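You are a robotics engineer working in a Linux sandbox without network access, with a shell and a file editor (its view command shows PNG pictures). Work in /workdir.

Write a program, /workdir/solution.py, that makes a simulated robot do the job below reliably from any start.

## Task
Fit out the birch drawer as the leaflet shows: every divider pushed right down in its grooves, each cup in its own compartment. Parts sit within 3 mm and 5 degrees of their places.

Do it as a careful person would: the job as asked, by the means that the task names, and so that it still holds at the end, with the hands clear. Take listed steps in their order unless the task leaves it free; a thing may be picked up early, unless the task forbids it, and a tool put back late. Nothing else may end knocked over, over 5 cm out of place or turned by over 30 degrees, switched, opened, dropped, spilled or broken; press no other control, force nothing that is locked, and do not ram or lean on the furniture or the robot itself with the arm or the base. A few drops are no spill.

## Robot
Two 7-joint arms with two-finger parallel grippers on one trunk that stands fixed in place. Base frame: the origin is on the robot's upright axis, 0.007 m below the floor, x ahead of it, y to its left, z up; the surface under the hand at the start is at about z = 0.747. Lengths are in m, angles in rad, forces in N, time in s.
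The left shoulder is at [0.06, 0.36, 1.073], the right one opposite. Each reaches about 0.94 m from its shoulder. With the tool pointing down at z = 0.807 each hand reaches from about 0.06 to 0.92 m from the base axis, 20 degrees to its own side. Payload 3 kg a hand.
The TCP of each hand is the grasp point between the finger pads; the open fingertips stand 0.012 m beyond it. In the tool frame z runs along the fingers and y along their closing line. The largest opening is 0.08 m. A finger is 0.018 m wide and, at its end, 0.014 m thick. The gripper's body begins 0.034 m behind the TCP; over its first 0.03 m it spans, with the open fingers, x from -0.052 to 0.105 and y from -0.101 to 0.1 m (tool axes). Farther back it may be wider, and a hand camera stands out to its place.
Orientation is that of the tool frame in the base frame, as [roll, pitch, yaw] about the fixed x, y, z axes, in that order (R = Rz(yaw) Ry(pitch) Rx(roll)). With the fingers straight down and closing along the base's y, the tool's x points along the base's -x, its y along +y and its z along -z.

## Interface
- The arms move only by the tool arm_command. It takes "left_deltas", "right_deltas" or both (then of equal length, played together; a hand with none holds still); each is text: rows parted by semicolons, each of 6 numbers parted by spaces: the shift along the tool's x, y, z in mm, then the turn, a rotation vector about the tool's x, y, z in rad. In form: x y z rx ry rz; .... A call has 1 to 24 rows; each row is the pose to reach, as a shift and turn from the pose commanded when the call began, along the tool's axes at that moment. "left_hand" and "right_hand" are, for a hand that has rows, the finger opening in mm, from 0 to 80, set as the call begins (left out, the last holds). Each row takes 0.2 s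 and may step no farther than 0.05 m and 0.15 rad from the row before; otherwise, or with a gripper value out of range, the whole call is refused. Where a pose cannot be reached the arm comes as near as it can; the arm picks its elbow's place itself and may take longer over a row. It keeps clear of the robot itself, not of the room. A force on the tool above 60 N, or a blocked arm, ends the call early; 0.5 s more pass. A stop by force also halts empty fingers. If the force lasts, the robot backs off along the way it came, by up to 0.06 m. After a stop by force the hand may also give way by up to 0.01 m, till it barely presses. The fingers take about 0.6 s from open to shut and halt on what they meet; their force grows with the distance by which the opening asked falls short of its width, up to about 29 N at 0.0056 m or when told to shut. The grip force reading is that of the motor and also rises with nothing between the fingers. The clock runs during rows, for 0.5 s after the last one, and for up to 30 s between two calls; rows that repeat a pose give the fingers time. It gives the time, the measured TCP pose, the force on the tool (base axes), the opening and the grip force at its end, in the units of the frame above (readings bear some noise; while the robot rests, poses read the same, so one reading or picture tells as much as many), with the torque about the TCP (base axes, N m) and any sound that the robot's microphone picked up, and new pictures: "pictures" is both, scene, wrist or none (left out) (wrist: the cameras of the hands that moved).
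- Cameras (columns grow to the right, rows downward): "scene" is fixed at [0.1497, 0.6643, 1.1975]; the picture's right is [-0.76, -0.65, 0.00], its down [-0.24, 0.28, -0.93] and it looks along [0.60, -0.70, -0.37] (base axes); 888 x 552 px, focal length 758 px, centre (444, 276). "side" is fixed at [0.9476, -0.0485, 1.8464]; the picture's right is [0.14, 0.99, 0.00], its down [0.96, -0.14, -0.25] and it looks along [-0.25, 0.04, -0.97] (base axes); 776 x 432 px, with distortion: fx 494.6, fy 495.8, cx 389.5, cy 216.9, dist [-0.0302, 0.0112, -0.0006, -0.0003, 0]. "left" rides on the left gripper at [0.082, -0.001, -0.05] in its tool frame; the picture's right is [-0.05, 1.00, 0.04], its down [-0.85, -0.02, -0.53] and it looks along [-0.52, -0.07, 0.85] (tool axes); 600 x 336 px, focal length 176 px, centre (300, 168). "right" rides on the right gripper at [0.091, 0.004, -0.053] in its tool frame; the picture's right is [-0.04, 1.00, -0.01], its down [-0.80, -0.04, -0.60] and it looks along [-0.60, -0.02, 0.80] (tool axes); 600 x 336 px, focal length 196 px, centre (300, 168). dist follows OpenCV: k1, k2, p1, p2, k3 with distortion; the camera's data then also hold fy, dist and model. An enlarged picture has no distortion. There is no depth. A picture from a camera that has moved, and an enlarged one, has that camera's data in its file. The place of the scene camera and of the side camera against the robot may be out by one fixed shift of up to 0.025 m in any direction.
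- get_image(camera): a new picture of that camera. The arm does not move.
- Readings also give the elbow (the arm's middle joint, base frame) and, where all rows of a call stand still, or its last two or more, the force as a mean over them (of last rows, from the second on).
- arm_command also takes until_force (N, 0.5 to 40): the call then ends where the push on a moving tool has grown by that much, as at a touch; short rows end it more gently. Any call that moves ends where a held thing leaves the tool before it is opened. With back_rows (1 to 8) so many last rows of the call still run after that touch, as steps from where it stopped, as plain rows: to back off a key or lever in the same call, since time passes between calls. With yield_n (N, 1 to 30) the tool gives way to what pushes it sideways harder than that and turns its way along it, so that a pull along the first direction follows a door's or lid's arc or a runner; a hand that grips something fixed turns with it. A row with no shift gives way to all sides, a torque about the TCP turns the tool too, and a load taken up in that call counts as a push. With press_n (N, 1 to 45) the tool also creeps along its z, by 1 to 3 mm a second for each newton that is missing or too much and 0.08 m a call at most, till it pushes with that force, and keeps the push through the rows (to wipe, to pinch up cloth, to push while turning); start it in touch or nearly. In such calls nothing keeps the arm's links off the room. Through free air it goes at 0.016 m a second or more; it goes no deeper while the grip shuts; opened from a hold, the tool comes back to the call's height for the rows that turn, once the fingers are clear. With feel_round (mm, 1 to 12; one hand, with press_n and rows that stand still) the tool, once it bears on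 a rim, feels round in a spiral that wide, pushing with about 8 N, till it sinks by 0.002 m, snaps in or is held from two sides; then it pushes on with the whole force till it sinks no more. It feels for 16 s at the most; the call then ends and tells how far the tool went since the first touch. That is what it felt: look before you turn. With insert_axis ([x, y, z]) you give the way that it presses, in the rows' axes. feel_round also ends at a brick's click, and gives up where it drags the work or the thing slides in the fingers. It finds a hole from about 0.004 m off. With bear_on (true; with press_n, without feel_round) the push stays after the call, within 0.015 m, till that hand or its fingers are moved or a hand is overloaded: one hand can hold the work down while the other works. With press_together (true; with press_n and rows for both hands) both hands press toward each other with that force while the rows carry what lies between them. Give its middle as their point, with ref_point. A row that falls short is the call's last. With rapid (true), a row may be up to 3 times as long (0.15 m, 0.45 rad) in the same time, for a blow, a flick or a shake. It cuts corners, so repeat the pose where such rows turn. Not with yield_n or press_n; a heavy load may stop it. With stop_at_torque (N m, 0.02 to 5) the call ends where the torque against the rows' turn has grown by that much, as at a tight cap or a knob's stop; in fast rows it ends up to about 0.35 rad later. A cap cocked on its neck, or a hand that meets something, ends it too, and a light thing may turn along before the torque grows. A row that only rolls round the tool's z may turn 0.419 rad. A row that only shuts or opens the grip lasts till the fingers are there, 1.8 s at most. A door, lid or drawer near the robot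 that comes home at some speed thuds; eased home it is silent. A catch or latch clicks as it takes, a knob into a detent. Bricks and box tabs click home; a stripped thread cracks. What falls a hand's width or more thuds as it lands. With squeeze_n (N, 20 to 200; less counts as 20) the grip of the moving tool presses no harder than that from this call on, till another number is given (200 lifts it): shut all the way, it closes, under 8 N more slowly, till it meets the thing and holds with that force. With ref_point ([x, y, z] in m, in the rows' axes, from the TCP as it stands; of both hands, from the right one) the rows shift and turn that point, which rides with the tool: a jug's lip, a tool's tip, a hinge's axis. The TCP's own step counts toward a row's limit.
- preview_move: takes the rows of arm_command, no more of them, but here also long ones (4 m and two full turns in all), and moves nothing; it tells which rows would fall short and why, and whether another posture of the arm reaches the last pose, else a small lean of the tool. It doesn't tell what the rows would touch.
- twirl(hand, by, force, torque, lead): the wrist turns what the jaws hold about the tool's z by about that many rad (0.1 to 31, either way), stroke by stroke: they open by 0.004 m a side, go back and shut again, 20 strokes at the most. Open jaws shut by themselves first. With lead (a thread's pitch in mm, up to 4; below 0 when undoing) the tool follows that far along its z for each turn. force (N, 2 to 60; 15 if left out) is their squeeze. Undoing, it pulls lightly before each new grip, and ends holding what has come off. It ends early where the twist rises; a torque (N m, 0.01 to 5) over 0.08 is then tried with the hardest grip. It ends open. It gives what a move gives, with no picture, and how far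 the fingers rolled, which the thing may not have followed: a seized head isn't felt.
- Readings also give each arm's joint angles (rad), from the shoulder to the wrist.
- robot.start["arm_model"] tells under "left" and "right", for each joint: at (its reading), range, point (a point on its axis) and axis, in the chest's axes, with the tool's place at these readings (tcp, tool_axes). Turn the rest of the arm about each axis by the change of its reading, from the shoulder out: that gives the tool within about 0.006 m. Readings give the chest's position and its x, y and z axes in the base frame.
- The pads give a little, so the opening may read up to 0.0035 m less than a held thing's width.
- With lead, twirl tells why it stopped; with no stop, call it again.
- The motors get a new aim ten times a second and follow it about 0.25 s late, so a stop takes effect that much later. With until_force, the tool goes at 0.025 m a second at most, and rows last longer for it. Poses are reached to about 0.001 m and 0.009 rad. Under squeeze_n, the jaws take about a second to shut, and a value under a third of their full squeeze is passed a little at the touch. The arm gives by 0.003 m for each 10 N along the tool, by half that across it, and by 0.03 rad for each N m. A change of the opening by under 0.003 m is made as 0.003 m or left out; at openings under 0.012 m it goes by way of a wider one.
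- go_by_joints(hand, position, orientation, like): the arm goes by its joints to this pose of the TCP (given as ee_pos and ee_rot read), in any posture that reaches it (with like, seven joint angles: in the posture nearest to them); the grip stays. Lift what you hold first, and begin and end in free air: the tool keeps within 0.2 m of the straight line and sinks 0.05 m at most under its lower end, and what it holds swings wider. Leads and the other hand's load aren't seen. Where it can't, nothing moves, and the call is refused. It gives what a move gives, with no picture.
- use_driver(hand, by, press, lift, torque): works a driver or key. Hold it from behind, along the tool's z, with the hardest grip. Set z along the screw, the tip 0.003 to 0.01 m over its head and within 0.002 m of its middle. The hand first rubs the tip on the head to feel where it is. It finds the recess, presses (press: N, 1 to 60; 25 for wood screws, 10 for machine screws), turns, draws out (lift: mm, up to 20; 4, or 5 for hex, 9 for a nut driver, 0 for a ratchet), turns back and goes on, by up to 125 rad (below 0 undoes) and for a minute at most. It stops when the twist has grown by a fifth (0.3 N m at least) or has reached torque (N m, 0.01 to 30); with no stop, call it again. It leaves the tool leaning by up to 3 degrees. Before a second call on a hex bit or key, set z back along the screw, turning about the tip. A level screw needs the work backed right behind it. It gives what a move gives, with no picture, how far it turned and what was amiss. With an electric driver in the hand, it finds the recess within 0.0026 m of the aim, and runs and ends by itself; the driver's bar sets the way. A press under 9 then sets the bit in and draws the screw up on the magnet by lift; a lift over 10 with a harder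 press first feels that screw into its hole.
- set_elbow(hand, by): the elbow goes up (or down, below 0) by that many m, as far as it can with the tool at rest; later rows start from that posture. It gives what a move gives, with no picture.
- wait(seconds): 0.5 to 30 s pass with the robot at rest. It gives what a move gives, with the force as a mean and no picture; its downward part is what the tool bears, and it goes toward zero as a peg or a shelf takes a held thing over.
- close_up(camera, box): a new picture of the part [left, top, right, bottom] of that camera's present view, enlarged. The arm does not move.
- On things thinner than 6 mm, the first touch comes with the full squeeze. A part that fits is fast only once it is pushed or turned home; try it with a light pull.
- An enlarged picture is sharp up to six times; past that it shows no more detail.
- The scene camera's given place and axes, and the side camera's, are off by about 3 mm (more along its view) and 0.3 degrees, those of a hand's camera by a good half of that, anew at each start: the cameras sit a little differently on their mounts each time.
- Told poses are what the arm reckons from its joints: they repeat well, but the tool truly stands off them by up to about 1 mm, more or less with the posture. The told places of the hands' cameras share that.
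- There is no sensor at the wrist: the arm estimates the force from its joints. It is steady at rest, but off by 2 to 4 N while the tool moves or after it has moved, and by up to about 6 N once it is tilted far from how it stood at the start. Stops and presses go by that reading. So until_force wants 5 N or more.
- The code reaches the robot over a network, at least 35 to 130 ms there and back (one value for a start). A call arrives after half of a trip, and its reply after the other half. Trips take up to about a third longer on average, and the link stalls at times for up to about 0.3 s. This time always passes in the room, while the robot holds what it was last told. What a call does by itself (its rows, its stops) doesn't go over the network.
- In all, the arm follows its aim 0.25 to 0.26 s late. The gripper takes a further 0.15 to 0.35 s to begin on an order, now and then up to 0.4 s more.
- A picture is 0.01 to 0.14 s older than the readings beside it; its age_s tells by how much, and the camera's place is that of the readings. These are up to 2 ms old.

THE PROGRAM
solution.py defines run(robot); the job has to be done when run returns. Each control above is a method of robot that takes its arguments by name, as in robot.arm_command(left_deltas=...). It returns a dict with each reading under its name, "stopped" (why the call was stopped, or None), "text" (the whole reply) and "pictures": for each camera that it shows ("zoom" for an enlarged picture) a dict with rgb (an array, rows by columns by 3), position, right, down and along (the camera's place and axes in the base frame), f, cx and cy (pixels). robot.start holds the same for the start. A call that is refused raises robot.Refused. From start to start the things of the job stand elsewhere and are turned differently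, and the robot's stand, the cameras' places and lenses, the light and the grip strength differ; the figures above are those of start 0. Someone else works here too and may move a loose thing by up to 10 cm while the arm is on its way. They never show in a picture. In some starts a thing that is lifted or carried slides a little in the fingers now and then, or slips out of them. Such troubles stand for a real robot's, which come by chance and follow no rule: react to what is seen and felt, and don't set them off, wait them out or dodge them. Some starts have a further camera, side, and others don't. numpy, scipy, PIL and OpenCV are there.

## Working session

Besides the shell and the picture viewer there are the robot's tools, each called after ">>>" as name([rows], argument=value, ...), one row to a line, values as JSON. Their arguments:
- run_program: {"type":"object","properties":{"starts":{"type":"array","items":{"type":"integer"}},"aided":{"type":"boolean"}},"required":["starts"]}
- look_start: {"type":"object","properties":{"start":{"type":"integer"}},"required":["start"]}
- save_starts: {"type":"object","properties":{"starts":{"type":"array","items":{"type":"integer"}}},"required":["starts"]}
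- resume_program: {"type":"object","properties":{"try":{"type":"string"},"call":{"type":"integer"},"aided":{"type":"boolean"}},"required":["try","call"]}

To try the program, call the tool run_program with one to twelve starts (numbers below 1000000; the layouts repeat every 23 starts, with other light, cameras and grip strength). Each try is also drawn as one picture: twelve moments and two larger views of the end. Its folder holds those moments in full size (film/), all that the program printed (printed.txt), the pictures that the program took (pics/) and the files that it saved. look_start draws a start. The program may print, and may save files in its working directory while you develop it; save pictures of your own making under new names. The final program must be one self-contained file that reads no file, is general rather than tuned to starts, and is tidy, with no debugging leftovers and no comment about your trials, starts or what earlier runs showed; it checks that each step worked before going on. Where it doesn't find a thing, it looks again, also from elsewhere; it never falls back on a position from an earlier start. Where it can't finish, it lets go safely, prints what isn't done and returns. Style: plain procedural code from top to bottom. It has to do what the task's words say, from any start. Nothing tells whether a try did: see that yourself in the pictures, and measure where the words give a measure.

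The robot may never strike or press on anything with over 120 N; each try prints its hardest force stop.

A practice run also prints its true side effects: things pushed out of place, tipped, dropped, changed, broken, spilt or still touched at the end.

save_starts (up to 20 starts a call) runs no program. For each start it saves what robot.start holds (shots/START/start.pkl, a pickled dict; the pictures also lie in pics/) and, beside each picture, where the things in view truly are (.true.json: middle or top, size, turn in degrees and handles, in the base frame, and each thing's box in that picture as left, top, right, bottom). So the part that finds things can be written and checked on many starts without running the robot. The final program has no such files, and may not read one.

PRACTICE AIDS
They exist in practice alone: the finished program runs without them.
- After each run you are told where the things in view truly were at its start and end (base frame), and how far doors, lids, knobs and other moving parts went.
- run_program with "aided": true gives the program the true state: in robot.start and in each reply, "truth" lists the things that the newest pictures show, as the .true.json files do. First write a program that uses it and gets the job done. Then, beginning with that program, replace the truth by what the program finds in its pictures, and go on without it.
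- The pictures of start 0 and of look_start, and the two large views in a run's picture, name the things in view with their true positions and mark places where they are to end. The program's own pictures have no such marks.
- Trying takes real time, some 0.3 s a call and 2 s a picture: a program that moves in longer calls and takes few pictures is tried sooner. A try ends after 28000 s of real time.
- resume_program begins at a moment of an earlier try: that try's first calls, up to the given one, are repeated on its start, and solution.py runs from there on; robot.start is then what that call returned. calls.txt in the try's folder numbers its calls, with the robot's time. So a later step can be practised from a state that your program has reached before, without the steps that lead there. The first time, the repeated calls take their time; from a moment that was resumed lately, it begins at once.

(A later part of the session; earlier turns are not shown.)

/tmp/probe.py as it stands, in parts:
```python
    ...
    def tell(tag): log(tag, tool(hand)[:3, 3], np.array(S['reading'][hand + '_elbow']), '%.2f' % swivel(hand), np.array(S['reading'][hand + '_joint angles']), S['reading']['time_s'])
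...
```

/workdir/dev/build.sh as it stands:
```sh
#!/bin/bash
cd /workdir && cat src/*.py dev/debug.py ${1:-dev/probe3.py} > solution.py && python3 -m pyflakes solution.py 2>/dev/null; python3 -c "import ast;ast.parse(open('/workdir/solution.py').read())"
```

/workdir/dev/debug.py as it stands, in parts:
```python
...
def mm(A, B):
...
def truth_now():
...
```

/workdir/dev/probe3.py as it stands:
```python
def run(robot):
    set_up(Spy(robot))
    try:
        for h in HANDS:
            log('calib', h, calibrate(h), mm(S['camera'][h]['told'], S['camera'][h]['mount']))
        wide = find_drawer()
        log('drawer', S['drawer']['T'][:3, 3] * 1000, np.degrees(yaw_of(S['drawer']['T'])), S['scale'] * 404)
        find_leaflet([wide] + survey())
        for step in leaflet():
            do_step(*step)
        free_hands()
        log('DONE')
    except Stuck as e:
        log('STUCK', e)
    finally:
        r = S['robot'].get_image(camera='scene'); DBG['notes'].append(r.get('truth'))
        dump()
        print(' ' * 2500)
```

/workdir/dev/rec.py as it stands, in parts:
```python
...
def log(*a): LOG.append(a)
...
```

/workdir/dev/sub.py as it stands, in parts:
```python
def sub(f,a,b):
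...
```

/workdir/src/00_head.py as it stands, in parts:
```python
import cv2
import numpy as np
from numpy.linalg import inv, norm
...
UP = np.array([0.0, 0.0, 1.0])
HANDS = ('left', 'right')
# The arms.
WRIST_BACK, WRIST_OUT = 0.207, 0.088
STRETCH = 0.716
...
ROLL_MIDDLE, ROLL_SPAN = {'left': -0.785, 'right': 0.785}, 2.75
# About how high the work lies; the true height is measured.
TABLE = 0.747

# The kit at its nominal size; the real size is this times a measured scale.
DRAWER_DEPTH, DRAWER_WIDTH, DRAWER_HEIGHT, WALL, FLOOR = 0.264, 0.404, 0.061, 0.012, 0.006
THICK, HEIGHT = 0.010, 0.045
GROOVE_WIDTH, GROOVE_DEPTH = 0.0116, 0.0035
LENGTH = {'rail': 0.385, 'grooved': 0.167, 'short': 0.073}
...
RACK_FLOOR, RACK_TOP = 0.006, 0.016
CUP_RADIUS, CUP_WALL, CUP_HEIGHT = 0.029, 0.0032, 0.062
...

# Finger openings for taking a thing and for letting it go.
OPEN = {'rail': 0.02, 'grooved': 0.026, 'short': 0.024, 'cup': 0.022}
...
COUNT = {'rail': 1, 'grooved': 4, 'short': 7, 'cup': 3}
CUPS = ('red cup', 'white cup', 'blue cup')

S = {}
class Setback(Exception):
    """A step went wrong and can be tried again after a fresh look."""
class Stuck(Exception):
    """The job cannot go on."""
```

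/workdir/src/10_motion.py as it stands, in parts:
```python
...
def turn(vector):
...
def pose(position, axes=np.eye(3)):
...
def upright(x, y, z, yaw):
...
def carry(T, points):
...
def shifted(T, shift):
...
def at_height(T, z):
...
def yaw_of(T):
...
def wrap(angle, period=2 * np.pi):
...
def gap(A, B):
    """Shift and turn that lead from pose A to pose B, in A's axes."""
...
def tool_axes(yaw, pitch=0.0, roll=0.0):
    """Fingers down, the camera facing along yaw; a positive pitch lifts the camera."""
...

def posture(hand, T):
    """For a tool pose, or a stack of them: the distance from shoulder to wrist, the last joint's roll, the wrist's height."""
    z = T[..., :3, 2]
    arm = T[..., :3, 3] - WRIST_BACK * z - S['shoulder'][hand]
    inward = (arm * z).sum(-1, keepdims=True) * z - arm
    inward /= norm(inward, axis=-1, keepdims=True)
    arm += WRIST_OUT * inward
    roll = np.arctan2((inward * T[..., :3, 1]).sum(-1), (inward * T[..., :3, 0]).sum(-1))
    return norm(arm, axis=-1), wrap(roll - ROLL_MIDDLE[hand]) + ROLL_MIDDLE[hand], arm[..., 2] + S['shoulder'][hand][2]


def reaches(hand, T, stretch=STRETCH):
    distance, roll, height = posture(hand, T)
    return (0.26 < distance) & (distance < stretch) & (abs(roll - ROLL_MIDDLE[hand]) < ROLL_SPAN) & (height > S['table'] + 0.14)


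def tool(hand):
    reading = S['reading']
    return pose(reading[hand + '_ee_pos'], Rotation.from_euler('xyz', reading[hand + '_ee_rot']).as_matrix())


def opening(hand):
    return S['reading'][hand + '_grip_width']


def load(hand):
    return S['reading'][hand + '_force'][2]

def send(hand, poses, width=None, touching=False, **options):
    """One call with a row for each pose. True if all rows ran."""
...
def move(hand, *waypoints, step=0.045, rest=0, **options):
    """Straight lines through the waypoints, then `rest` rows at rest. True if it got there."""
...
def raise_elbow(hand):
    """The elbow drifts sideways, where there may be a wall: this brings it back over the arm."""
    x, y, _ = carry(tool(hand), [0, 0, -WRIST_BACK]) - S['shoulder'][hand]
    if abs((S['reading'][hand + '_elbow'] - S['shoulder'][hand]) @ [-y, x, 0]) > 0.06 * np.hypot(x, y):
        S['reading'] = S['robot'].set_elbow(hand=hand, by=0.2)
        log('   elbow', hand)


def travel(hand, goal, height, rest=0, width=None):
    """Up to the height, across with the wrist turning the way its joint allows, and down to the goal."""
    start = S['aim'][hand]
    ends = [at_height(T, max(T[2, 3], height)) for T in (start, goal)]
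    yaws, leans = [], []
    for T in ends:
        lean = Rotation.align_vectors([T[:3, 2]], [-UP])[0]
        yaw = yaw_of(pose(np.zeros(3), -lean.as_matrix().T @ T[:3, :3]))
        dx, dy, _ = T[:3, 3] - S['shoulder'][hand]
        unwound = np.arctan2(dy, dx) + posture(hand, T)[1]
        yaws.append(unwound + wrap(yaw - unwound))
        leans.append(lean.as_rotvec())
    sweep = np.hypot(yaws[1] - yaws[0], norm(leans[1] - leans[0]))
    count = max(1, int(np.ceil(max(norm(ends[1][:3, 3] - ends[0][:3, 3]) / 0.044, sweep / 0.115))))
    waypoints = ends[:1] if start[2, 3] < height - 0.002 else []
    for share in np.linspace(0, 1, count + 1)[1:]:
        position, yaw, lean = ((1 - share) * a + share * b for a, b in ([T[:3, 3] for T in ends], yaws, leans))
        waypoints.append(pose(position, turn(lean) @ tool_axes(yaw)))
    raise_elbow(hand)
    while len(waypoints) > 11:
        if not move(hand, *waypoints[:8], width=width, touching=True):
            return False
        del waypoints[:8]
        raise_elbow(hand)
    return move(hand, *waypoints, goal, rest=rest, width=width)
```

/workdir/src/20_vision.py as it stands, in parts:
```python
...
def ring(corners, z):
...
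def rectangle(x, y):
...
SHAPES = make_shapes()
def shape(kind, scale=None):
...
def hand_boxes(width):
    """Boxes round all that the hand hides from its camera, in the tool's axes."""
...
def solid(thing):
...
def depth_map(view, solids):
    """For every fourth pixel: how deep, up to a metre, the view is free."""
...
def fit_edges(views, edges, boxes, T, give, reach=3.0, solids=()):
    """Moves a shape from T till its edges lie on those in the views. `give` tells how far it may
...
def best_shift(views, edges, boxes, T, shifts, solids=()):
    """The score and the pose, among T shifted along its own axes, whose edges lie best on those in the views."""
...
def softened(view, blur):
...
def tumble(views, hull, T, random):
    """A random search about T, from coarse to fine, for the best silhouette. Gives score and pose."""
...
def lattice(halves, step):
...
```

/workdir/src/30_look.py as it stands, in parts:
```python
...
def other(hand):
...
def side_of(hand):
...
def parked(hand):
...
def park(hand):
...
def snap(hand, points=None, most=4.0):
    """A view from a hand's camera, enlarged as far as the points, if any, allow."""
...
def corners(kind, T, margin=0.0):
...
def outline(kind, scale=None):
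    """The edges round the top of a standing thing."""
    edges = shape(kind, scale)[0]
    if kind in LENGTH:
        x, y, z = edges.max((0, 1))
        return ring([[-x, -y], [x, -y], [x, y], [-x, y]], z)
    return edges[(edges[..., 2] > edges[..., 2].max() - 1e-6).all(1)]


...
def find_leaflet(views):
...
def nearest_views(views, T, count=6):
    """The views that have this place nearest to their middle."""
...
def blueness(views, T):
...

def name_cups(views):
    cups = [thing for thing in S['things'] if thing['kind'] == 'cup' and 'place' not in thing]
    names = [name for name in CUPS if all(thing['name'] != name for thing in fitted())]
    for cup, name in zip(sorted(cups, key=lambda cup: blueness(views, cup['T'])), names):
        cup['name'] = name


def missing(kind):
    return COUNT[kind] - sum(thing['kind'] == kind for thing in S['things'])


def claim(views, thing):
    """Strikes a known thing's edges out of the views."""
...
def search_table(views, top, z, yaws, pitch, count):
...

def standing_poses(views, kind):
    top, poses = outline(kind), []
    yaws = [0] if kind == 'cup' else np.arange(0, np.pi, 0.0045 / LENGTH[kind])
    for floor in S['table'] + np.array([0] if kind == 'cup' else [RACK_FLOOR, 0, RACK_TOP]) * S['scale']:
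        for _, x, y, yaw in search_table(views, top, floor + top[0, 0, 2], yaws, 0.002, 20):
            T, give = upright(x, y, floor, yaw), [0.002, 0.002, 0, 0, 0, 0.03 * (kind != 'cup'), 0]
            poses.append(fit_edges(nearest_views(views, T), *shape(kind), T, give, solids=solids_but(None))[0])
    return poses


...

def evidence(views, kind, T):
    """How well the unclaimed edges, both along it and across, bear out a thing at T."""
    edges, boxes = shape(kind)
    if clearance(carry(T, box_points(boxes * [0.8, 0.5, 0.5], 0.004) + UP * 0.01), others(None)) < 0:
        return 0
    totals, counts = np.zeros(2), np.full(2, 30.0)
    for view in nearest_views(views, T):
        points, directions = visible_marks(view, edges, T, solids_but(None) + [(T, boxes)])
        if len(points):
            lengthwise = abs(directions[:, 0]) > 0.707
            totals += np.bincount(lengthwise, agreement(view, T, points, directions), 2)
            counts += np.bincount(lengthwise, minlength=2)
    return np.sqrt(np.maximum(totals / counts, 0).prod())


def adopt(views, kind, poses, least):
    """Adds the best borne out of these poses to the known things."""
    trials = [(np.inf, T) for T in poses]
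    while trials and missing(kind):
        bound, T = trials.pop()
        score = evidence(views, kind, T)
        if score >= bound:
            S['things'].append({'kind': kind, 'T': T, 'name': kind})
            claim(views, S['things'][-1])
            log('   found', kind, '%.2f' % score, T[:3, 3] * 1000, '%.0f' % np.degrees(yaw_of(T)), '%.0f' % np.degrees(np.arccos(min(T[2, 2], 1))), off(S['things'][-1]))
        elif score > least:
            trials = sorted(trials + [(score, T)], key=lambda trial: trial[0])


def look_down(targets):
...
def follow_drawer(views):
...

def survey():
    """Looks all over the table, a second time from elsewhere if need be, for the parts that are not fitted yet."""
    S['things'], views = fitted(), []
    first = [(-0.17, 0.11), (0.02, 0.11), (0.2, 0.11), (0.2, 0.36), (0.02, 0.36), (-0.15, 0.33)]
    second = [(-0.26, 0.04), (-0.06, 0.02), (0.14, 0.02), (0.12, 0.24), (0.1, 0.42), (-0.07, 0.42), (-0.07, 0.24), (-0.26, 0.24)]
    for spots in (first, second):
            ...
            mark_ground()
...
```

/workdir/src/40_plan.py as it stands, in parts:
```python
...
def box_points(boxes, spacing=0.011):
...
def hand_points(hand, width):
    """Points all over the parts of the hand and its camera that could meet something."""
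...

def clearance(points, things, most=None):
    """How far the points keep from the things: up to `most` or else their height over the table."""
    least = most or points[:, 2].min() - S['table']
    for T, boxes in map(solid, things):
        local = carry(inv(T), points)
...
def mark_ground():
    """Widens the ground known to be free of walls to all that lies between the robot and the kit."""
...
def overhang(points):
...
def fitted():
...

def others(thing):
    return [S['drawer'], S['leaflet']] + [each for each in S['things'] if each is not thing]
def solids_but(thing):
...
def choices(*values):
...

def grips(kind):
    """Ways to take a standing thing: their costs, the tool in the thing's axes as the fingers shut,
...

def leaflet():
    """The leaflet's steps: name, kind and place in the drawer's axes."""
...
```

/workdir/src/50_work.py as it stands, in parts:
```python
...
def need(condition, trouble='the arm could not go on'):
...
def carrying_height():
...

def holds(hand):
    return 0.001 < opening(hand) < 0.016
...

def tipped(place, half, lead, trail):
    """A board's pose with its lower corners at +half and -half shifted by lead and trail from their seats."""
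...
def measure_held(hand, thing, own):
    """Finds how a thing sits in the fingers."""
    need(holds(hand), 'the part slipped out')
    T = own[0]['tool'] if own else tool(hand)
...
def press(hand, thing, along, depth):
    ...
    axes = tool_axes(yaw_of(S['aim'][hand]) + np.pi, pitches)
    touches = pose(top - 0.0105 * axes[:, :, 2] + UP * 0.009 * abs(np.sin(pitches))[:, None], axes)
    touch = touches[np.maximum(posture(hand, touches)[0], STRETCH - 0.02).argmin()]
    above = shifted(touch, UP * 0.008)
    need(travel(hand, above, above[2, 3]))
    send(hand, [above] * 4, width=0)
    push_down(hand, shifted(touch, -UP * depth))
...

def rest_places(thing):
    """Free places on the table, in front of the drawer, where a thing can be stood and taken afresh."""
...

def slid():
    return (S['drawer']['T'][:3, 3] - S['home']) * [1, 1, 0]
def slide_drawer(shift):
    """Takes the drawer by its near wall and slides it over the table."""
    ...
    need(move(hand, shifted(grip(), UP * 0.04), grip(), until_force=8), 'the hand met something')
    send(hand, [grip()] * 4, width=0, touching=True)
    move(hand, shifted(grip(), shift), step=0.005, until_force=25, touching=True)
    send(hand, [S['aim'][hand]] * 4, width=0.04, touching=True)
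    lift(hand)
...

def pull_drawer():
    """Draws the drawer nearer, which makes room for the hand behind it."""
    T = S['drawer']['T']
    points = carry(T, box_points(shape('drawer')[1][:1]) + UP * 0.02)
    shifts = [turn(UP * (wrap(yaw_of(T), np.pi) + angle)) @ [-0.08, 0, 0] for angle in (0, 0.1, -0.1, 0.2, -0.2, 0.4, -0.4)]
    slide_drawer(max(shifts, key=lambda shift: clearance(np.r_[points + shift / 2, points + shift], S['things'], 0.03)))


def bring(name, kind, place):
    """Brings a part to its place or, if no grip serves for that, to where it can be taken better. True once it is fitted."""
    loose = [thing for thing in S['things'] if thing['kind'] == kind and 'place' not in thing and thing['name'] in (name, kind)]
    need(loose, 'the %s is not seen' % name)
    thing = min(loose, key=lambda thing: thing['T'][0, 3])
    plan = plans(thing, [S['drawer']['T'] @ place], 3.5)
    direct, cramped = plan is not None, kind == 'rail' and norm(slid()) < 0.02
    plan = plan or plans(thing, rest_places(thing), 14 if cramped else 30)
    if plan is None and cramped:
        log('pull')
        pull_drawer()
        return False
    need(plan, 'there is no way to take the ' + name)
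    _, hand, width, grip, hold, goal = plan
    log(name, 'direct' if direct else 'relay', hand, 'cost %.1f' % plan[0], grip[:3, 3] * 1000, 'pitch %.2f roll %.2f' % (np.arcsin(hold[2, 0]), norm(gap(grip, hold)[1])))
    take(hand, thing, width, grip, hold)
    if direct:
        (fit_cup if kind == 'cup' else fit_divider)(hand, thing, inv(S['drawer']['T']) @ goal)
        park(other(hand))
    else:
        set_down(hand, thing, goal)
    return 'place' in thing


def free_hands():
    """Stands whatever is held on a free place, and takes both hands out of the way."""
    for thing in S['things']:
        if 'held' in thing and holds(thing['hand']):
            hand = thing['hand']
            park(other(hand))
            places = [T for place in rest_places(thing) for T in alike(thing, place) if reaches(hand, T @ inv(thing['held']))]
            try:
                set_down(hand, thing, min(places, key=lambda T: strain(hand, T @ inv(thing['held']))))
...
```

```bash
cd /workdir && python3 - <<'E'
exec(open('dev/sub.py').read())
f='src/00_head.py'
sub(f,"WRIST_BACK, WRIST_OUT = 0.207, 0.088","UPPER_ARM, FOREARM, FOREARM_KINK, WRIST_BACK, WRIST_OUT = 0.327, 0.393, 0.21, 0.207, 0.088")
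s=open(f).read(); a=s.index('# Finger openings'); b=s.index('COUNT =')
s=s[:a]+'''# How much wider than a thing the fingers open to take it and to let it go.
TAKING_PLAY = {'rail': 0.010, 'grooved': 0.016, 'short': 0.014, 'cup': 0.018}
LEAVING_PLAY = {'rail': 0.012, 'grooved': 0.012, 'short': 0.010, 'cup': 0.012}

# Where a board can be taken, counted from its middle.
GRIP_OFFSETS = {'rail': (0, 0.022, 0.058, 0.078, 0.098, 0.136, 0.158, 0.18), 'grooved': (0.02, 0.058), 'short': (0, 0.012, 0.022)}

'''+s[b:]
s=s.replace("TABLE = 0.747\n","TABLE = 0.747\n\n# Nothing is put down nearer to the robot than this.\nNEAREST = 0.34\n")
open(f,'w').write(s)

f='src/10_motion.py'
s=open(f).read(); a=s.index('def posture'); b=s.index('def tool(hand)')
s=s[:a]+'''def posture(hand, T):
    """For a tool pose, or a stack of them: the way from shoulder to wrist, its length, and the last joint's roll."""
    z = T[..., :3, 2]
    arm = T[..., :3, 3] - WRIST_BACK * z - S['shoulder'][hand]
    inward = (arm * z).sum(-1, keepdims=True) * z - arm
    inward /= norm(inward, axis=-1, keepdims=True)
    arm += WRIST_OUT * inward
    roll = np.arctan2((inward * T[..., :3, 1]).sum(-1), (inward * T[..., :3, 0]).sum(-1))
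    return arm, norm(arm, axis=-1), wrap(roll - ROLL_MIDDLE[hand]) + ROLL_MIDDLE[hand]


def bend(hand, T):
    """The sine of the angle by which the tool points under the line of the forearm."""
    arm, distance, _ = posture(hand, T)
    corner = np.arccos(np.minimum((distance ** 2 + FOREARM ** 2 - UPPER_ARM ** 2) / (2 * distance * FOREARM), 1))
    dip = corner + FOREARM_KINK - np.arcsin(arm[..., 2] / distance)
    outward = (T[..., :2, 2] * arm[..., :2]).sum(-1) / norm(arm[..., :2], axis=-1)
    return -outward * np.sin(dip) - T[..., 2, 2] * np.cos(dip)


def reaches(hand, T, stretch=STRETCH):
    arm, distance, roll = posture(hand, T)
    raised = (arm[..., 2] + S['shoulder'][hand][2] > S['table'] + 0.14) & (T[..., 2, 2] < -0.35)
    return (0.26 < distance) & (distance < stretch) & (abs(roll - ROLL_MIDDLE[hand]) < ROLL_SPAN) & raised


'''+s[b:]
s=s.replace("posture(hand, T)[1]\n        yaws","posture(hand, T)[2]\n        yaws")
s=s.replace("x, y, _ = carry(tool(hand), [0, 0, -WRIST_BACK]) - S['shoulder'][hand]","x, y, _ = posture(hand, tool(hand))[0]")
open(f,'w').write(s)

f='src/30_look.py'
s=open(f).read()
s=s.replace("        x, y, z = edges.max((0, 1))\n        return ring([[-x, -y], [x, -y], [x, y], [-x, y]], z)","        x, y, z = edges.max((0, 1))\n        return ring(rectangle(x, y), z)")
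a=s.index('def name_cups'); b=s.index('def missing')
s=s[:a]+'''def name_cups(views):
    cups = [thing for thing in loose() if thing['kind'] == 'cup']
    colours = [blueness(views, cup['T']) for cup in cups]
    free = [name for name in BLUENESS if all(thing['name'] != name for thing in fitted())]
    names = min(permutations(free, len(cups)), key=lambda names: norm([BLUENESS[name] - colour for name, colour in zip(names, colours)]))
    log('   colours', np.array(colours), names)
    for cup, name in zip(cups, names):
        cup['name'] = name


'''+s[b:]
a=s.index('def standing_poses'); b=s.index('def evidence')
s=s[:a]+'''def refit(views, kind, T, play, solids):
    """Fits a thing that may have shifted and turned on what it rests on. Gives pose and the share of edges found."""
    steep = np.minimum(abs(T[2, :3]), 1)
    give = np.r_[play * np.sqrt(1 - steep ** 2), 0.04 * steep * [1, 1, kind != 'cup'], 0]
    return fit_edges(nearest_views(views, T), *shape(kind), T, give, solids=solids)[::2]


def standing_poses(views, kind, floors):
    top, poses = outline(kind), []
    yaws = [0] if kind == 'cup' else np.arange(0, np.pi, 0.0045 / LENGTH[kind])
    for floor in S['table'] + np.array(floors) * S['scale']:
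        for _, x, y, yaw in search_table(views, top, floor + top[0, 0, 2], yaws, 0.002, 24):
            poses.append(refit(views, kind, upright(x, y, floor, yaw), 0.002, solids_but(None))[0])
    return poses


def laid_down(kind):
    """A thing's pose as it lies on its side, about the middle of its underside."""
    _, y, z = shape(kind)[0].max((0, 1))
    return pose([0, z / 2, y], turn([np.pi / 2, 0, 0]))


def flipped(kind, T, axis):
    middle = pose(UP * shape(kind)[0][..., 2].max() / 2)
    return T @ middle @ pose(np.zeros(3), turn(np.eye(3)[axis] * np.pi)) @ inv(middle)


def fallen_poses(views, kind):
    hull, random = SHAPES[kind]['hull'] * S['scale'], np.random.default_rng(len(S['failed']))
    x, y, z = hull.max((0, 1))
    for view in views:
        view['depth'] = depth_map(view, solids_but(None))
        view['soft'] = [softened(view, view['f'] / part) for part in (80, 200)]
    trials, poses = [], []
    for height in S['table'] + np.arange(0.01, 0.08, 0.012):
        for _, *spot, yaw in search_table(views, ring(rectangle(x, z / 2), 0), height, np.arange(0, np.pi, 0.005 / x), 0.003, 12):
            for quarter in range(2 if kind == 'cup' else 1):
                T = upright(*spot, height - y, yaw + quarter * np.pi / 2) @ laid_down(kind)
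                trials.append(tumble(nearest_views(views, T, 4), hull, T, random))
    give = [0.002] * 3 + [0.05, 0.002 / x, 0.002 / x * (kind != 'cup'), 0]
    for _, T in sorted(trials, key=lambda trial: -trial[0])[:15]:
        T = T if T[2, 2] > 0 else flipped(kind, T, 0)
        T = T if T[2, 1] > 0 else flipped(kind, T, 2)
        for start in [T, flipped(kind, T, 1)] if kind == 'cup' else [T]:
            poses.append(fit_edges(nearest_views(views, T), *shape(kind), start, give, solids=solids_but(None))[0])
    return poses


'''+s[b:]
s=s.replace("+ UP * 0.01), others(None)) < 0","+ UP * 0.01), solids_but(None)) < 0")
s=s.replace("def adopt(views, kind, poses, least):","def adopt(views, kind, poses):").replace("elif score > least:","elif score > 0.22:")
a=s.index('def survey')
s=s[:a]+'''def look_round(spots):
    middle = S['drawer']['T'][:2, 3]
    views = look_down([middle + (x, side * y) for side in (1, -1) for x, y in spots] + [middle + (spots[1][0], 0.54)])
    follow_drawer(views)
    if norm(S['drawer']['T'][:2, 3] - middle) > 0.025:
        S['home'] = S['home'] + np.r_[S['drawer']['T'][:2, 3] - middle, 0]
    return views


def survey(wide=None):
    """Looks all over the table for the parts that are not fitted yet; for those that are not where they
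    should be, it looks a second time from elsewhere."""
    before, S['things'] = loose(), fitted()
    views = look_round([(-0.17, 0.11), (0.02, 0.11), (0.2, 0.11), (0.2, 0.36), (0.02, 0.36), (-0.15, 0.33)])
    if wide:
        find_leaflet([wide] + views)
    for thing in others(None):
        claim(views, thing)
    for kind in COUNT:
        poses = [refit(views, kind, thing['T'], 0.002, solids_but(None))[0] for thing in before if thing['kind'] == kind]
        adopt(views, kind, standing_poses(views, kind, [RACK_FLOOR * (kind != 'cup')]) if wide else poses)
    if any(map(missing, COUNT)):
        more = look_round([(-0.26, 0.04), (-0.06, 0.02), (0.14, 0.02), (0.12, 0.24), (0.1, 0.42), (-0.07, 0.42), (-0.07, 0.24), (-0.26, 0.24)])
        for thing in others(None):
            claim(more, thing)
        views += more
        for kind in filter(missing, COUNT):
            adopt(views, kind, standing_poses(views, kind, [0, RACK_FLOOR, RACK_TOP]) + fallen_poses(views, kind))
    name_cups(views)
    mark_ground()
'''
open(f,'w').write(s)
sub('src/00_head.py',"CUPS = ('red cup', 'white cup', 'blue cup')","BLUENESS = {'red cup': -0.45, 'white cup': 0, 'blue cup': 0.4}")
sub('src/00_head.py',"import cv2\n","from itertools import permutations\n\nimport cv2\n")

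f='src/40_plan.py'
s=open(f).read()
s=s.replace('''def clearance(points, things, most=None):
    """How far the points keep from the things:''','''def clearance(points, solids, most=None):
    """How far the points keep from the solids:''').replace("for T, boxes in map(solid, things):","for T, boxes in solids:")
s=s.replace('''def others(thing):''','''def loose():
    return [thing for thing in S['things'] if 'place' not in thing]


def others(thing):''')
a=s.index('def grips('); b=s.index('def leaflet()')
s=s[:a]+'''def both_ways(values):
    return np.union1d(values, np.negative(values))


def tip_depth(pitch):
    """How far the fingertips' lowest corner lies under the TCP."""
    return 0.0105 * np.cos(pitch) + 0.009 * abs(np.sin(pitch))


# A set of grips is: their costs, the width between the pads, the tool in the thing's axes
# as the fingers shut, and the tool in these axes once the thing hangs free between the pads.

def edge_grips(kind, depths=(0.01, 0.005, 0.001), rolled=True):
    """Grips on a board's faces, over its upper edge."""
    rolls = np.arange(17) / 20 if kind == 'rail' else np.arange(5) / 10
    offset, depth, yaw, pitch, roll = choices(both_ways(GRIP_OFFSETS[kind]), depths, [0, np.pi], np.arange(-9, 10) / 10, both_ways(rolls * rolled))
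    at = np.c_[offset * S['scale'] * np.cos(yaw), np.zeros(len(yaw)), HEIGHT * S['scale'] - depth]
    cost = 50 * abs(offset + 0.002) + 4 * abs(pitch) + 15 * abs(roll) + 30 * np.maximum(abs(roll) - 0.4, 0) + (0.01 - depth) ** 2 * 25000
    return cost, THICK * S['scale'], pose(at, tool_axes(yaw, pitch, roll)), pose(at, tool_axes(yaw, pitch))


def flat_grips(kind):
    """Grips on the long edges of a lying board; the cheapest leave room for the other hand."""
    offset, yaw, pitch = choices(both_ways(GRIP_OFFSETS[kind]), [0, np.pi], np.arange(-8, 9) / 10)
    at = np.c_[offset * S['scale'] * np.cos(yaw), np.zeros(len(yaw)), tip_depth(pitch) + 0.003]
    grip = inv(laid_down(kind)) @ pose(at, tool_axes(yaw, pitch))
    cost = 50 * abs(offset - (0.058 if kind == 'grooved' else 0.022)) + 4 * abs(pitch - (0.7 if kind == 'short' else 0))
    return cost, HEIGHT * S['scale'], grip, grip


def rim_grips(most):
    """Grips on a cup's wall, pitched by no more than `most`."""
    angle, yaw, pitch = choices(np.radians(np.arange(0, 360, 15)), [-np.pi / 2, np.pi / 2], both_ways(np.arange(0, most + 0.01, 0.1)))
    at = np.c_[np.c_[np.cos(angle), np.sin(angle)] * (CUP_RADIUS - CUP_WALL / 2), np.full(len(angle), CUP_HEIGHT - 0.002)]
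    grip = pose(at * S['scale'], tool_axes(angle + yaw, pitch))
    return 4 * abs(pitch), CUP_WALL + 0.001, grip, grip


def body_grips():
    """Grips round the outside of a cup, from above, from the side and from below."""
    yaw, pitch = choices(np.radians(np.arange(0, 360, 15)), np.arange(-24, 25) / 10)
    height = np.interp(abs(pitch), [1.0, np.pi - 1.0], [CUP_HEIGHT - 0.013, 0.013]) * S['scale']
    grip = pose(height[:, None] * UP, tool_axes(yaw, pitch)) @ pose(-0.003 * UP)
    return 2 * abs(pitch), 2 * CUP_RADIUS * S['scale'], grip, grip


def alike(thing, goal):
    """The poses in which a thing looks as it does at the goal; the long rail is swung round only high in the air."""
    poses = [goal @ upright(0, 0, 0, angle) for angle in np.radians(np.arange(0, 360, 15 if thing['kind'] == 'cup' else 180))]
    free = thing['kind'] != 'rail' or thing['T'][2, 3] > carrying_height()
    return [T for T in poses if free or T[:3, 0] @ thing['T'][:3, 0] >= 0]


def strain(hand, T):
    """A cost for a stretched arm, a wound-up or bent-back wrist and a steeply leaning tool; endless out of reach."""
    _, distance, roll = posture(hand, T)
    excess = np.maximum([distance - 0.68, abs(roll - ROLL_MIDDLE[hand]) - 2.3, -0.1 - bend(hand, T), T[..., 2, 2] + 0.7], 0)
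    return np.where(reaches(hand, T), 0.2 * abs(roll) + np.tensordot([30, 2, 20, 10], excess, 1), np.inf)


def crowding(hand, T):
    return np.where(norm(T[..., :2, 3] - parked(other(hand))[:2, 3], axis=-1) < 0.28, np.inf, 0)


def best_plan(thing, grips, goals, limit):
    """The cheapest way, under the limit, to bring a thing to one of the goals, or None."""
    kind, around = thing['kind'], solids_but(thing)
    ends = np.array([T for goal in goals for T in alike(thing, goal)])
    costs, span, closings, holds = grips
    starts, best = thing['T'] @ closings, None
    for hand in HANDS if goals else ():
        leaving = hand_points(hand, span + LEAVING_PLAY[kind])
        cost = costs + strain(hand, starts) / 2 + crowding(hand, starts)
        for T in S['failed']:
            cost += 6 * ((norm(starts[:, :3, 3] - T[:3, 3], axis=1) < 0.011) & (starts[:, :3, 0] @ T[:3, 0] > 0.9))
        for i in np.argsort(cost):
            if cost[i] >= limit:
                break
            stops = ends @ holds[i]
            total = np.where(reaches(hand, stops, STRETCH - 0.02), cost[i] + strain(hand, stops) + crowding(hand, stops), np.inf)
            if total.min() >= limit:
                continue
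            width = min(span + TAKING_PLAY[kind] + 0.025 * norm(gap(closings[i], holds[i])[1]), 0.08)
            points = carry(starts[i], hand_points(hand, width))
            if clearance(points, around, 1) < 0.002 or points[:, 2].min() < S['table'] + 0.001:
                continue
            if kind in ('cup', 'short'):
                total += 100 * max(overhang(points) - 0.05, 0)
            for k in np.argsort(total):
                if total[k] < limit and clearance(carry(stops[k], leaving), around) > 0.0025:
                    limit = total[k]
                    best = {'hand': hand, 'span': span, 'width': width, 'grip': closings[i], 'hold': holds[i], 'goal': ends[k], 'cost': limit}
    return best


def rest_places(thing, lying=False):
    """Free places on the table, in front of the drawer, where a thing can be stood or laid and taken afresh."""
    farthest = min(corners('drawer', S['drawer']['T'])[:, 0].min() - (0.115 if lying else 0.06), 0.47)
    spots = [upright(max(x, NEAREST), y, S['table'], np.pi / 2) for y in (0, 0.08, -0.08, 0.16, -0.16, 0.24, -0.24) for x in (farthest, 0.36)]
    points = box_points(shape(thing['kind'])[1])
    spots = [T for T in spots if clearance(carry(T, points), solids_but(thing), 0.05) > 0.04]
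    if lying:
        return [T @ upright(0, 0, 0, yaw) @ laid_down(thing['kind']) for T in spots for yaw in (0, np.pi)]
    return spots[:3]


def passing(giver, thing):
    """How the other hand can take over a board that is held flat: the board's pose in the air,
    its pose in the giver's hand, and the taker's grip. None if there is no room for both hands."""
    kind, taker = thing['kind'], other(giver)
    yaw, roll, y = choices(np.radians(np.arange(0, 360, 15)), [0.6, 0.8, 1.0], [-0.08, 0, 0.08])
    airs = pose(np.c_[0 * y + 0.52, y, 0 * y + S['table'] + 0.21], Rotation.from_euler('ZX', np.c_[yaw, roll]).as_matrix())
    costs, span, grips, _ = edge_grips(kind, [0.01], False)
    widths = {giver: thing['span'] + LEAVING_PLAY[kind], taker: span + 0.016}
    points = {hand: hand_points(hand, widths[hand]) for hand in HANDS}
    least, best = np.inf, None
    for held in (thing['held'], flipped(kind, thing['held'], 1)):
        for cost, grip in zip(costs, grips):
            tools = {giver: inv(held), taker: grip}
            room = min(clearance(carry(tools[hand], points[hand]), [(tools[other(hand)], hand_boxes(widths[other(hand)]))], 0.05) for hand in HANDS)
            bodies = norm(carry(tools[giver], -0.07 * UP)[0] - carry(grip, -0.07 * UP)[0])
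            if room < 0.006 or bodies < 0.11:
                continue
            total = cost / 4 - 50 * room - 0.5 * airs[:, :3, 0] @ (tool(giver) @ held)[:3, 0]
            for hand in HANDS:
                T = airs @ tools[hand]
                arm, _, wound = posture(hand, T)
                crossing = 0.12 - side_of(hand) * (arm + S['shoulder'][hand])[:, 1]
                total += strain(hand, T) + 0.5 * abs(wound - ROLL_MIDDLE[hand]) + np.maximum(0.35 - bend(hand, T), 0) * 5 + np.maximum(crossing, 0) * 30
            if total.min() < least:
                least, best = total.min(), (airs[total.argmin()], held, grip)
    return best


'''+s[b:]
open(f,'w').write(s)

f='src/50_work.py'
s=open(f).read()
a=s.index('def holds('); b=s.index('def tipped')
s=s[:a]+'''def holds(hand, span):
    return max(span - 0.005, 0.001) < opening(hand) < span + 0.005


def set_fingers(hand, width):
    send(hand, [S['aim'][hand]] * 5, width=width, touching=True)


def relocate(views, thing, play):
    """Fits a resting thing anew, within `play` of where it was. True if it is there."""
    kind, T, solids = thing['kind'], thing['T'], solids_but(thing)
    T = best_shift(views, *shape(kind), T, lattice([play, play, 0], play / 12) @ T[:3, :3], solids)[1]
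    T, share = refit(views, kind, T, play, solids)
    log('   relocate', kind, mm(thing['T'], T), '%.2f' % share)
    thing['T'] = T
    return share > 0.35


def take(thing, plan):
    hand, back = plan['hand'], -0.04 * (thing['T'] @ plan['hold'])[:3, 2]
    park(other(hand))
    S['failed'].append(thing['T'] @ plan['grip'])
    need(travel(hand, shifted(thing['T'] @ plan['grip'], back + UP * 0.04), carrying_height(), width=plan['width'], rest=2))
    need(relocate([snap(hand, corners(thing['kind'], thing['T'], 0.01))], thing, 0.006), 'the part is not where it was')
    goal = thing['T'] @ plan['grip']
    move(hand, shifted(goal, back), goal, until_force=8)
    need(norm(gap(goal, tool(hand))[0]) < 0.004, 'the hand met something')
    set_fingers(hand, 0)
    log('   shut', opening(hand), S['reading'][hand + '_grip_force'])
    if not holds(hand, plan['span']):
        set_fingers(hand, plan['width'])
        raise Setback('the fingers missed the part')
    thing.update(held=inv(plan['hold']), hand=hand, span=plan['span'])
    if not move(hand, shifted(goal, UP * 0.025), until_force=25):
        move(hand, goal, until_force=8)
        let_go(hand, thing)
        raise Setback('the part did not come up')
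    S['failed'].pop()


def let_go(hand, thing):
    set_fingers(hand, thing['span'] + LEAVING_PLAY[thing['kind']])
    del thing['held']


def lift(hand, height=0.08):
    return move(hand, shifted(S['aim'][hand], UP * height), step=0.02, rest=2)


def set_down(hand, thing, place):
    goal = place @ inv(thing['held'])
    need(travel(hand, shifted(goal, UP * 0.03), carrying_height()))
    need(holds(hand, thing['span']), 'the part slipped out')
    if move(hand, shifted(goal, UP * 0.003), until_force=8):
        move(hand, shifted(goal, -UP * 0.001), step=0.001, until_force=6, touching=True)
    log('   down', mm(goal, tool(hand)))
    thing['T'] = place
    let_go(hand, thing)
    lift(hand)


def put_away(hand, thing):
    """Stands a held thing on a free place, or else lays it there."""
    points = hand_points(hand, thing['span'] + LEAVING_PLAY[thing['kind']])
    for lying in (False, True):
        tools = [T @ inv(thing['held']) for place in rest_places(thing, lying) for T in alike(thing, place)]
        for T in sorted(tools, key=lambda T: strain(hand, T)):
            if strain(hand, T) + crowding(hand, T) < np.inf and clearance(carry(T, points), solids_but(thing)) > 0.002:
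                return set_down(hand, thing, T @ thing['held'])
    raise Setback('there is no room to put the part down')


def stand_up(giver, thing):
    """Passes a board that is held flat to the other hand, which stands it on the table."""
    taker, way = other(giver), passing(giver, thing)
    if way is None:
        return put_away(giver, thing)
    air, held, grip = way
    goal, span = air @ grip, THICK * S['scale']
    log('   pass', air[:3, 3], air[:3, 0], air[:3, 2], grip[:3, 3], 'pitch %.2f' % np.arcsin(grip[2, 0]))
    before = shifted(goal, 0.04 * (air[:3, 2] - goal[:3, 2]))
    need(travel(giver, air @ inv(held), carrying_height()))
    need(holds(giver, thing['span']), 'the part slipped out')
    need(travel(taker, shifted(before, [0, 0.08 * side_of(taker), 0]), carrying_height(), width=span + 0.016))
    if move(taker, before, goal, step=0.01, rest=1):
        set_fingers(taker, 0)
    if not holds(taker, span):
        set_fingers(taker, span + 0.016)
        move(taker, before, step=0.01)
        raise Setback('the other hand did not get the part')
    let_go(giver, thing)
    thing.update(T=air, held=inv(grip), hand=taker, span=span)
    away = shifted(S['aim'][giver], 0.04 * (air[:3, 1] - S['aim'][giver][:3, 2]))
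    need(move(giver, away, shifted(away, [0, 0.08 * side_of(giver), 0]), step=0.015))
    park(giver)
    put_away(taker, thing)


def drag(thing):
    """Slides a lying board, under the shut fingertips, to where it has more room. False if there is no way to."""
    around, points = solids_but(thing), carry(thing['T'], box_points(shape(thing['kind'])[1]))
    top = carry(thing['T'], np.array([0, THICK, HEIGHT]) / 2 * S['scale'])

    def merit(shift):
        blocked = min(clearance(points + shift * share, around, 1) for share in np.arange(1, 7) / 6) < -0.001
        if blocked or (top + shift)[0] < NEAREST or overhang((top + shift)[None]) > 0.01:
            return -1
        return clearance(points + shift, around, 0.09) - 0.1 * norm(shift) - max((top + shift)[0] - 0.75, 0)

    shift = max((turn(UP * yaw) @ [way, 0, 0] for yaw in np.radians(np.arange(0, 360, 15)) for way in (0.03, 0.06, 0.09, 0.12)), key=merit)
    yaw, pitch = choices(np.radians(np.arange(0, 360, 15)), np.arange(-8, 9) / 10)
    touches = pose(top + UP * tip_depth(pitch)[:, None], tool_axes(yaw, pitch))
    costs = [4 * abs(pitch) + sum(strain(hand, T) + crowding(hand, T) for T in (touches, pose(shift) @ touches)) for hand in HANDS]
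    for which, i in zip(*np.unravel_index(np.argsort(costs, axis=None), np.shape(costs))):
        hand, touch = HANDS[which], touches[i]
        body = carry(touch, hand_points(hand, 0))
        if costs[which][i] < np.inf and merit(shift) > -1 and clearance(np.r_[body, body + shift / 2, body + shift], around) > 0.003:
            log('drag', hand, shift, yaw[i], pitch[i])
            park(other(hand))
            need(travel(hand, shifted(touch, UP * 0.04), carrying_height(), width=0))
            move(hand, shifted(touch, -UP * 0.003), until_force=8, touching=True)
            move(hand, shifted(touch, shift - UP * 0.003), until_force=15, touching=True)
            lift(hand)
            return True
    return False


'''+s[b:]
s=s.replace("need(holds(hand), 'the part slipped out')","need(holds(hand, thing['span']), 'the part slipped out')")
s=s.replace("touches = pose(top - 0.0105 * axes[:, :, 2] + UP * 0.009 * abs(np.sin(pitches))[:, None], axes)","touches = pose(top + UP * tip_depth(pitches)[:, None], axes)")
s=s.replace("posture(hand, touches)[0]","posture(hand, touches)[1]").replace("send(hand, [above] * 4, width=0)","set_fingers(hand, 0)")
a=s.index('def rest_places'); b=s.index('def slid()')
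s=s[:a]+s[b:]
s=s.replace("send(hand, [grip()] * 4, width=0, touching=True)","set_fingers(hand, 0)").replace("send(hand, [S['aim'][hand]] * 4, width=0.04, touching=True)","set_fingers(hand, 0.04)")
a=s.index('def pull_drawer')
s=s[:a]+'''def pull_drawer():
    """Draws the drawer nearer, which makes room for the hand behind it. False if it is as near as it may come."""
    T = S['drawer']['T']
    way = min(corners('drawer', T)[:, 0].min() - NEAREST - 0.055, 0.08)
    if way < 0.02:
        return False
    log('pull', way)
    points, solids = carry(T, box_points(shape('drawer')[1][:1]) + UP * 0.02), [solid(thing) for thing in loose()]
    shifts = [turn(UP * (wrap(yaw_of(T), np.pi) + angle)) @ [-way, 0, 0] for angle in (0, 0.1, -0.1, 0.2, -0.2, 0.4, -0.4)]
    slide_drawer(max(shifts, key=lambda shift: clearance(np.r_[points + shift / 2, points + shift], solids, 0.03)))
    return True


def relay_plan(thing, limit):
    """A way to bring a thing to where it can be taken better."""
    kind = thing['kind']
    if kind != 'cup':
        return best_plan(thing, edge_grips(kind), rest_places(thing), limit) or best_plan(thing, flat_grips(kind), [thing['T']], limit)
    for grips, lying in ((rim_grips(0.3), False), (body_grips(), False), (body_grips(), True), (rim_grips(0.9), False)):
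        plan = best_plan(thing, grips, rest_places(thing, lying), limit)
        if plan:
            return plan


def relay(thing, limit):
    plan = relay_plan(thing, limit)
    if plan:
        log(thing['name'], 'relay', tell(plan))
        take(thing, plan)
        if thing['kind'] != 'cup' and plan['span'] > 2 * THICK:
            stand_up(plan['hand'], thing)
        else:
            set_down(plan['hand'], thing, plan['goal'])
    return bool(plan)


def bring(name, kind, place):
    """Brings a part to its place or, if no grip serves for that, a step nearer to it. True once it is fitted."""
    parts = sorted((thing for thing in loose() if thing['name'] in (name, kind)), key=lambda thing: thing['T'][0, 3])
    need(parts, 'it is not seen')
    fallen = [thing for thing in parts if thing['T'][2, 2] < 0.99]
    if any(relay(thing, 14) for thing in fallen):
        return False
    standing = [thing for thing in parts if thing['T'][2, 2] >= 0.99]
    for thing in standing:
        plan = best_plan(thing, rim_grips(0.3) if kind == 'cup' else edge_grips(kind), [S['drawer']['T'] @ place], 3.5)
        if plan:
            log(name, 'direct', tell(plan))
            take(thing, plan)
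            (fit_cup if kind == 'cup' else fit_divider)(plan['hand'], thing, inv(S['drawer']['T']) @ plan['goal'])
            park(other(plan['hand']))
            return 'place' in thing
    behind = parts[0]['T'][:2, 3] - S['drawer']['T'][:2, 3]
    if any(relay(thing, 14) for thing in standing) or behind[0] > 0.6 * abs(behind[1]) and pull_drawer():
        return False
    if kind != 'cup' and any(drag(thing) for thing in fallen if thing['T'][2, 1] > 0.8):
        survey()
    else:
        need(any(relay(thing, 30) for thing in parts), 'there is no way to take it')
    return False


def free_hands():
    """Puts down whatever is held, and takes both hands out of the way."""
    for thing in S['things']:
        if 'held' in thing and holds(thing['hand'], thing['span']):
            hand = thing['hand']
            park(other(hand))
            try:
                put_away(hand, thing)
            except Setback:
                if holds(hand, thing['span']):
                    move(hand, at_height(S['aim'][hand], S['table'] + 0.02), until_force=6)
                    let_go(hand, thing)
        thing.pop('held', None)
    for hand in sorted(HANDS, key=lambda hand: tool(hand)[0, 3]):
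        if opening(hand) < 0.014:
            set_fingers(hand, 0.02)
        park(hand)


def do_step(name, kind, place):
    done, setbacks = False, 0
    for _ in range(16):
        try:
            done = done or bring(name, kind, place)
            if done and norm(slid()) > 0.02:
                slide_drawer(-slid())
            elif done:
                return
        except Setback as setback:
            setbacks += 1
            if setbacks > 5:
                break
            print('%s: %s; looking again.' % (name, setback))
            log('SETBACK', truth_now())
            free_hands()
            survey()
    raise Stuck('the %s could not be fitted' % name)
'''
open(f,'w').write(s)
s=open('dev/probe3.py').read().replace("find_leaflet([wide] + survey())","survey(wide)"); open('dev/probe3.py','w').write(s)
open('dev/debug.py','a').write('''def tell(p):
    return '%s cost %.1f span %.0f %s pitch %.2f roll %.2f' % (p['hand'], p['cost'], p['span'] * 1000, p['grip'][:3, 3] * 1000, np.arcsin(np.clip(p['hold'][1 if 0.03 < p['span'] < 0.05 else 2, 0], -1, 1)), norm(gap(p['grip'], p['hold'])[1]))
''')
E
cat > dev/plantest.py <<'E'
exec(open('/workdir/dev/rec.py').read().split("if __name__")[0])
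exec(open('/workdir/dev/debug.py').read().split('def tell(p)')[1].join(['def tell(p)','']))
for k in map(int,sys.argv[1:]):
    S.update(pickle.load(open('/workdir/dev/found%d.pkl'%k,'rb')))
    for th in loose():
        if th['T'][2,2]<0.99:
            t0=time.time(); p=relay_plan(th,14); print(k,th['kind'],th['T'][:3,3].round(3),'tilt %.0f'%np.degrees(np.arccos(th['T'][2,2])),p and tell(p),p and 'goal up %.1f'%p['goal'][2,2],'%.1fs'%(time.time()-t0))
            if p and th['kind']!='cup' and p['span']>0.02:
                th.update(held=inv(p['hold']),span=p['span']); tool=lambda h: th['T']@p['grip']; t0=time.time(); w=passing(p['hand'],th)
                if w:
                    air,held,grip=w; print('    pass',air[:3,3].round(2),air[:3,0].round(2),air[:3,2].round(2),grip[:3,3],'pitch %.2f'%np.arcsin(grip[2,0]),[(h,round(float(bend(h,T)),2),round(float(posture(h,T)[2]),2)) for h,T in ((p['hand'],air@inv(held)),(other(p['hand']),air@grip))],'%.1fs'%(time.time()-t0))
                else: print('    no pass')
E
python3 dev/plantest.py 69 70 71 74 75 76 78 80 97
```

```text
69 short [ 0.595 -0.219  0.762] tilt 91 None None 0.0s
69 short [ 0.591 -0.261  0.753] tilt 14 None None 12.0s
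69 cup [ 0.67  -0.03   0.778] tilt 89 left cost 4.8 span 54 [-1.8905 -1.8905 43.7248] pitch 1.10 roll 0.00 goal up 1.0 0.3s
70 short [ 0.614 -0.333  0.78 ] tilt 90 right cost 10.5 span 11 [-23.731    0.      38.5408] pitch 0.70 roll 0.40 goal up 1.0 1.6s
70 short [ 0.523 -0.325  0.76 ] tilt 83 right cost 0.3 span 49 [23.731  11.4354 24.2704] pitch 0.70 roll 0.00 goal up 0.1 2.8s
    pass [0.52 0.08 0.95] [-0.87  0.5   0.  ] [0.36 0.62 0.7 ] [0.0237 0.     0.0385] pitch -0.30 [('right', 0.28, -0.67), ('left', 0.32, -0.17)] 0.3s
70 cup [ 0.66  -0.243  0.776] tilt 90 None None 2.1s
71 rail [0.648 0.001 0.784] tilt 89 left cost 0.3 span 45 [-22.0788   8.4821  22.5806] pitch -0.00 roll 0.00 goal up 0.0 0.2s
    pass [0.52 0.   0.95] [ 0.87 -0.5   0.  ] [-0.36 -0.62  0.7 ] [0.1806 0.     0.0352] pitch 0.40 [('left', 0.55, -0.0), ('right', 0.35, -0.5)] 0.8s
71 grooved [0.598 0.007 0.754] tilt 90 None None 0.0s
71 short [ 0.569 -0.153  0.754] tilt 89 None None 0.0s
71 cup [ 0.648 -0.274  0.772] tilt 89 None None 1.5s
74 rail [ 0.414 -0.001  0.748] tilt 90 None None 0.2s
75 short [ 0.577 -0.15   0.756] tilt 92 None None 0.0s
75 cup [ 0.687 -0.067  0.785] tilt 43 right cost 1.4 span 58 [ 0.3723  1.3893 51.9178] pitch -0.50 roll 0.00 goal up 1.0 0.1s
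76 grooved [0.683 0.134 0.789] tilt 87 left cost 0.5 span 43 [-55.7398   9.5409  21.6232] pitch -0.10 roll 0.00 goal up 0.0 0.8s
    pass [0.52 0.08 0.96] [1. 0. 0.] [ 0.   -0.72  0.7 ] [0.0557 0.     0.0332] pitch 0.20 [('left', 0.28, -2.82), ('right', 0.38, -0.37)] 0.2s
76 short [ 0.632 -0.289  0.763] tilt 93 None None 0.0s
78 rail [ 0.818 -0.003  0.749] tilt 68 None None 1.0s
80 short [0.652 0.146 0.759] tilt 90 None None 0.7s
97 cup [ 0.48  -0.376  0.769] tilt 89 right cost 9.1 span 54 [-1.3981 -2.4215 41.1233] pitch 1.20 roll 0.00 goal up 1.0 0.2s
```

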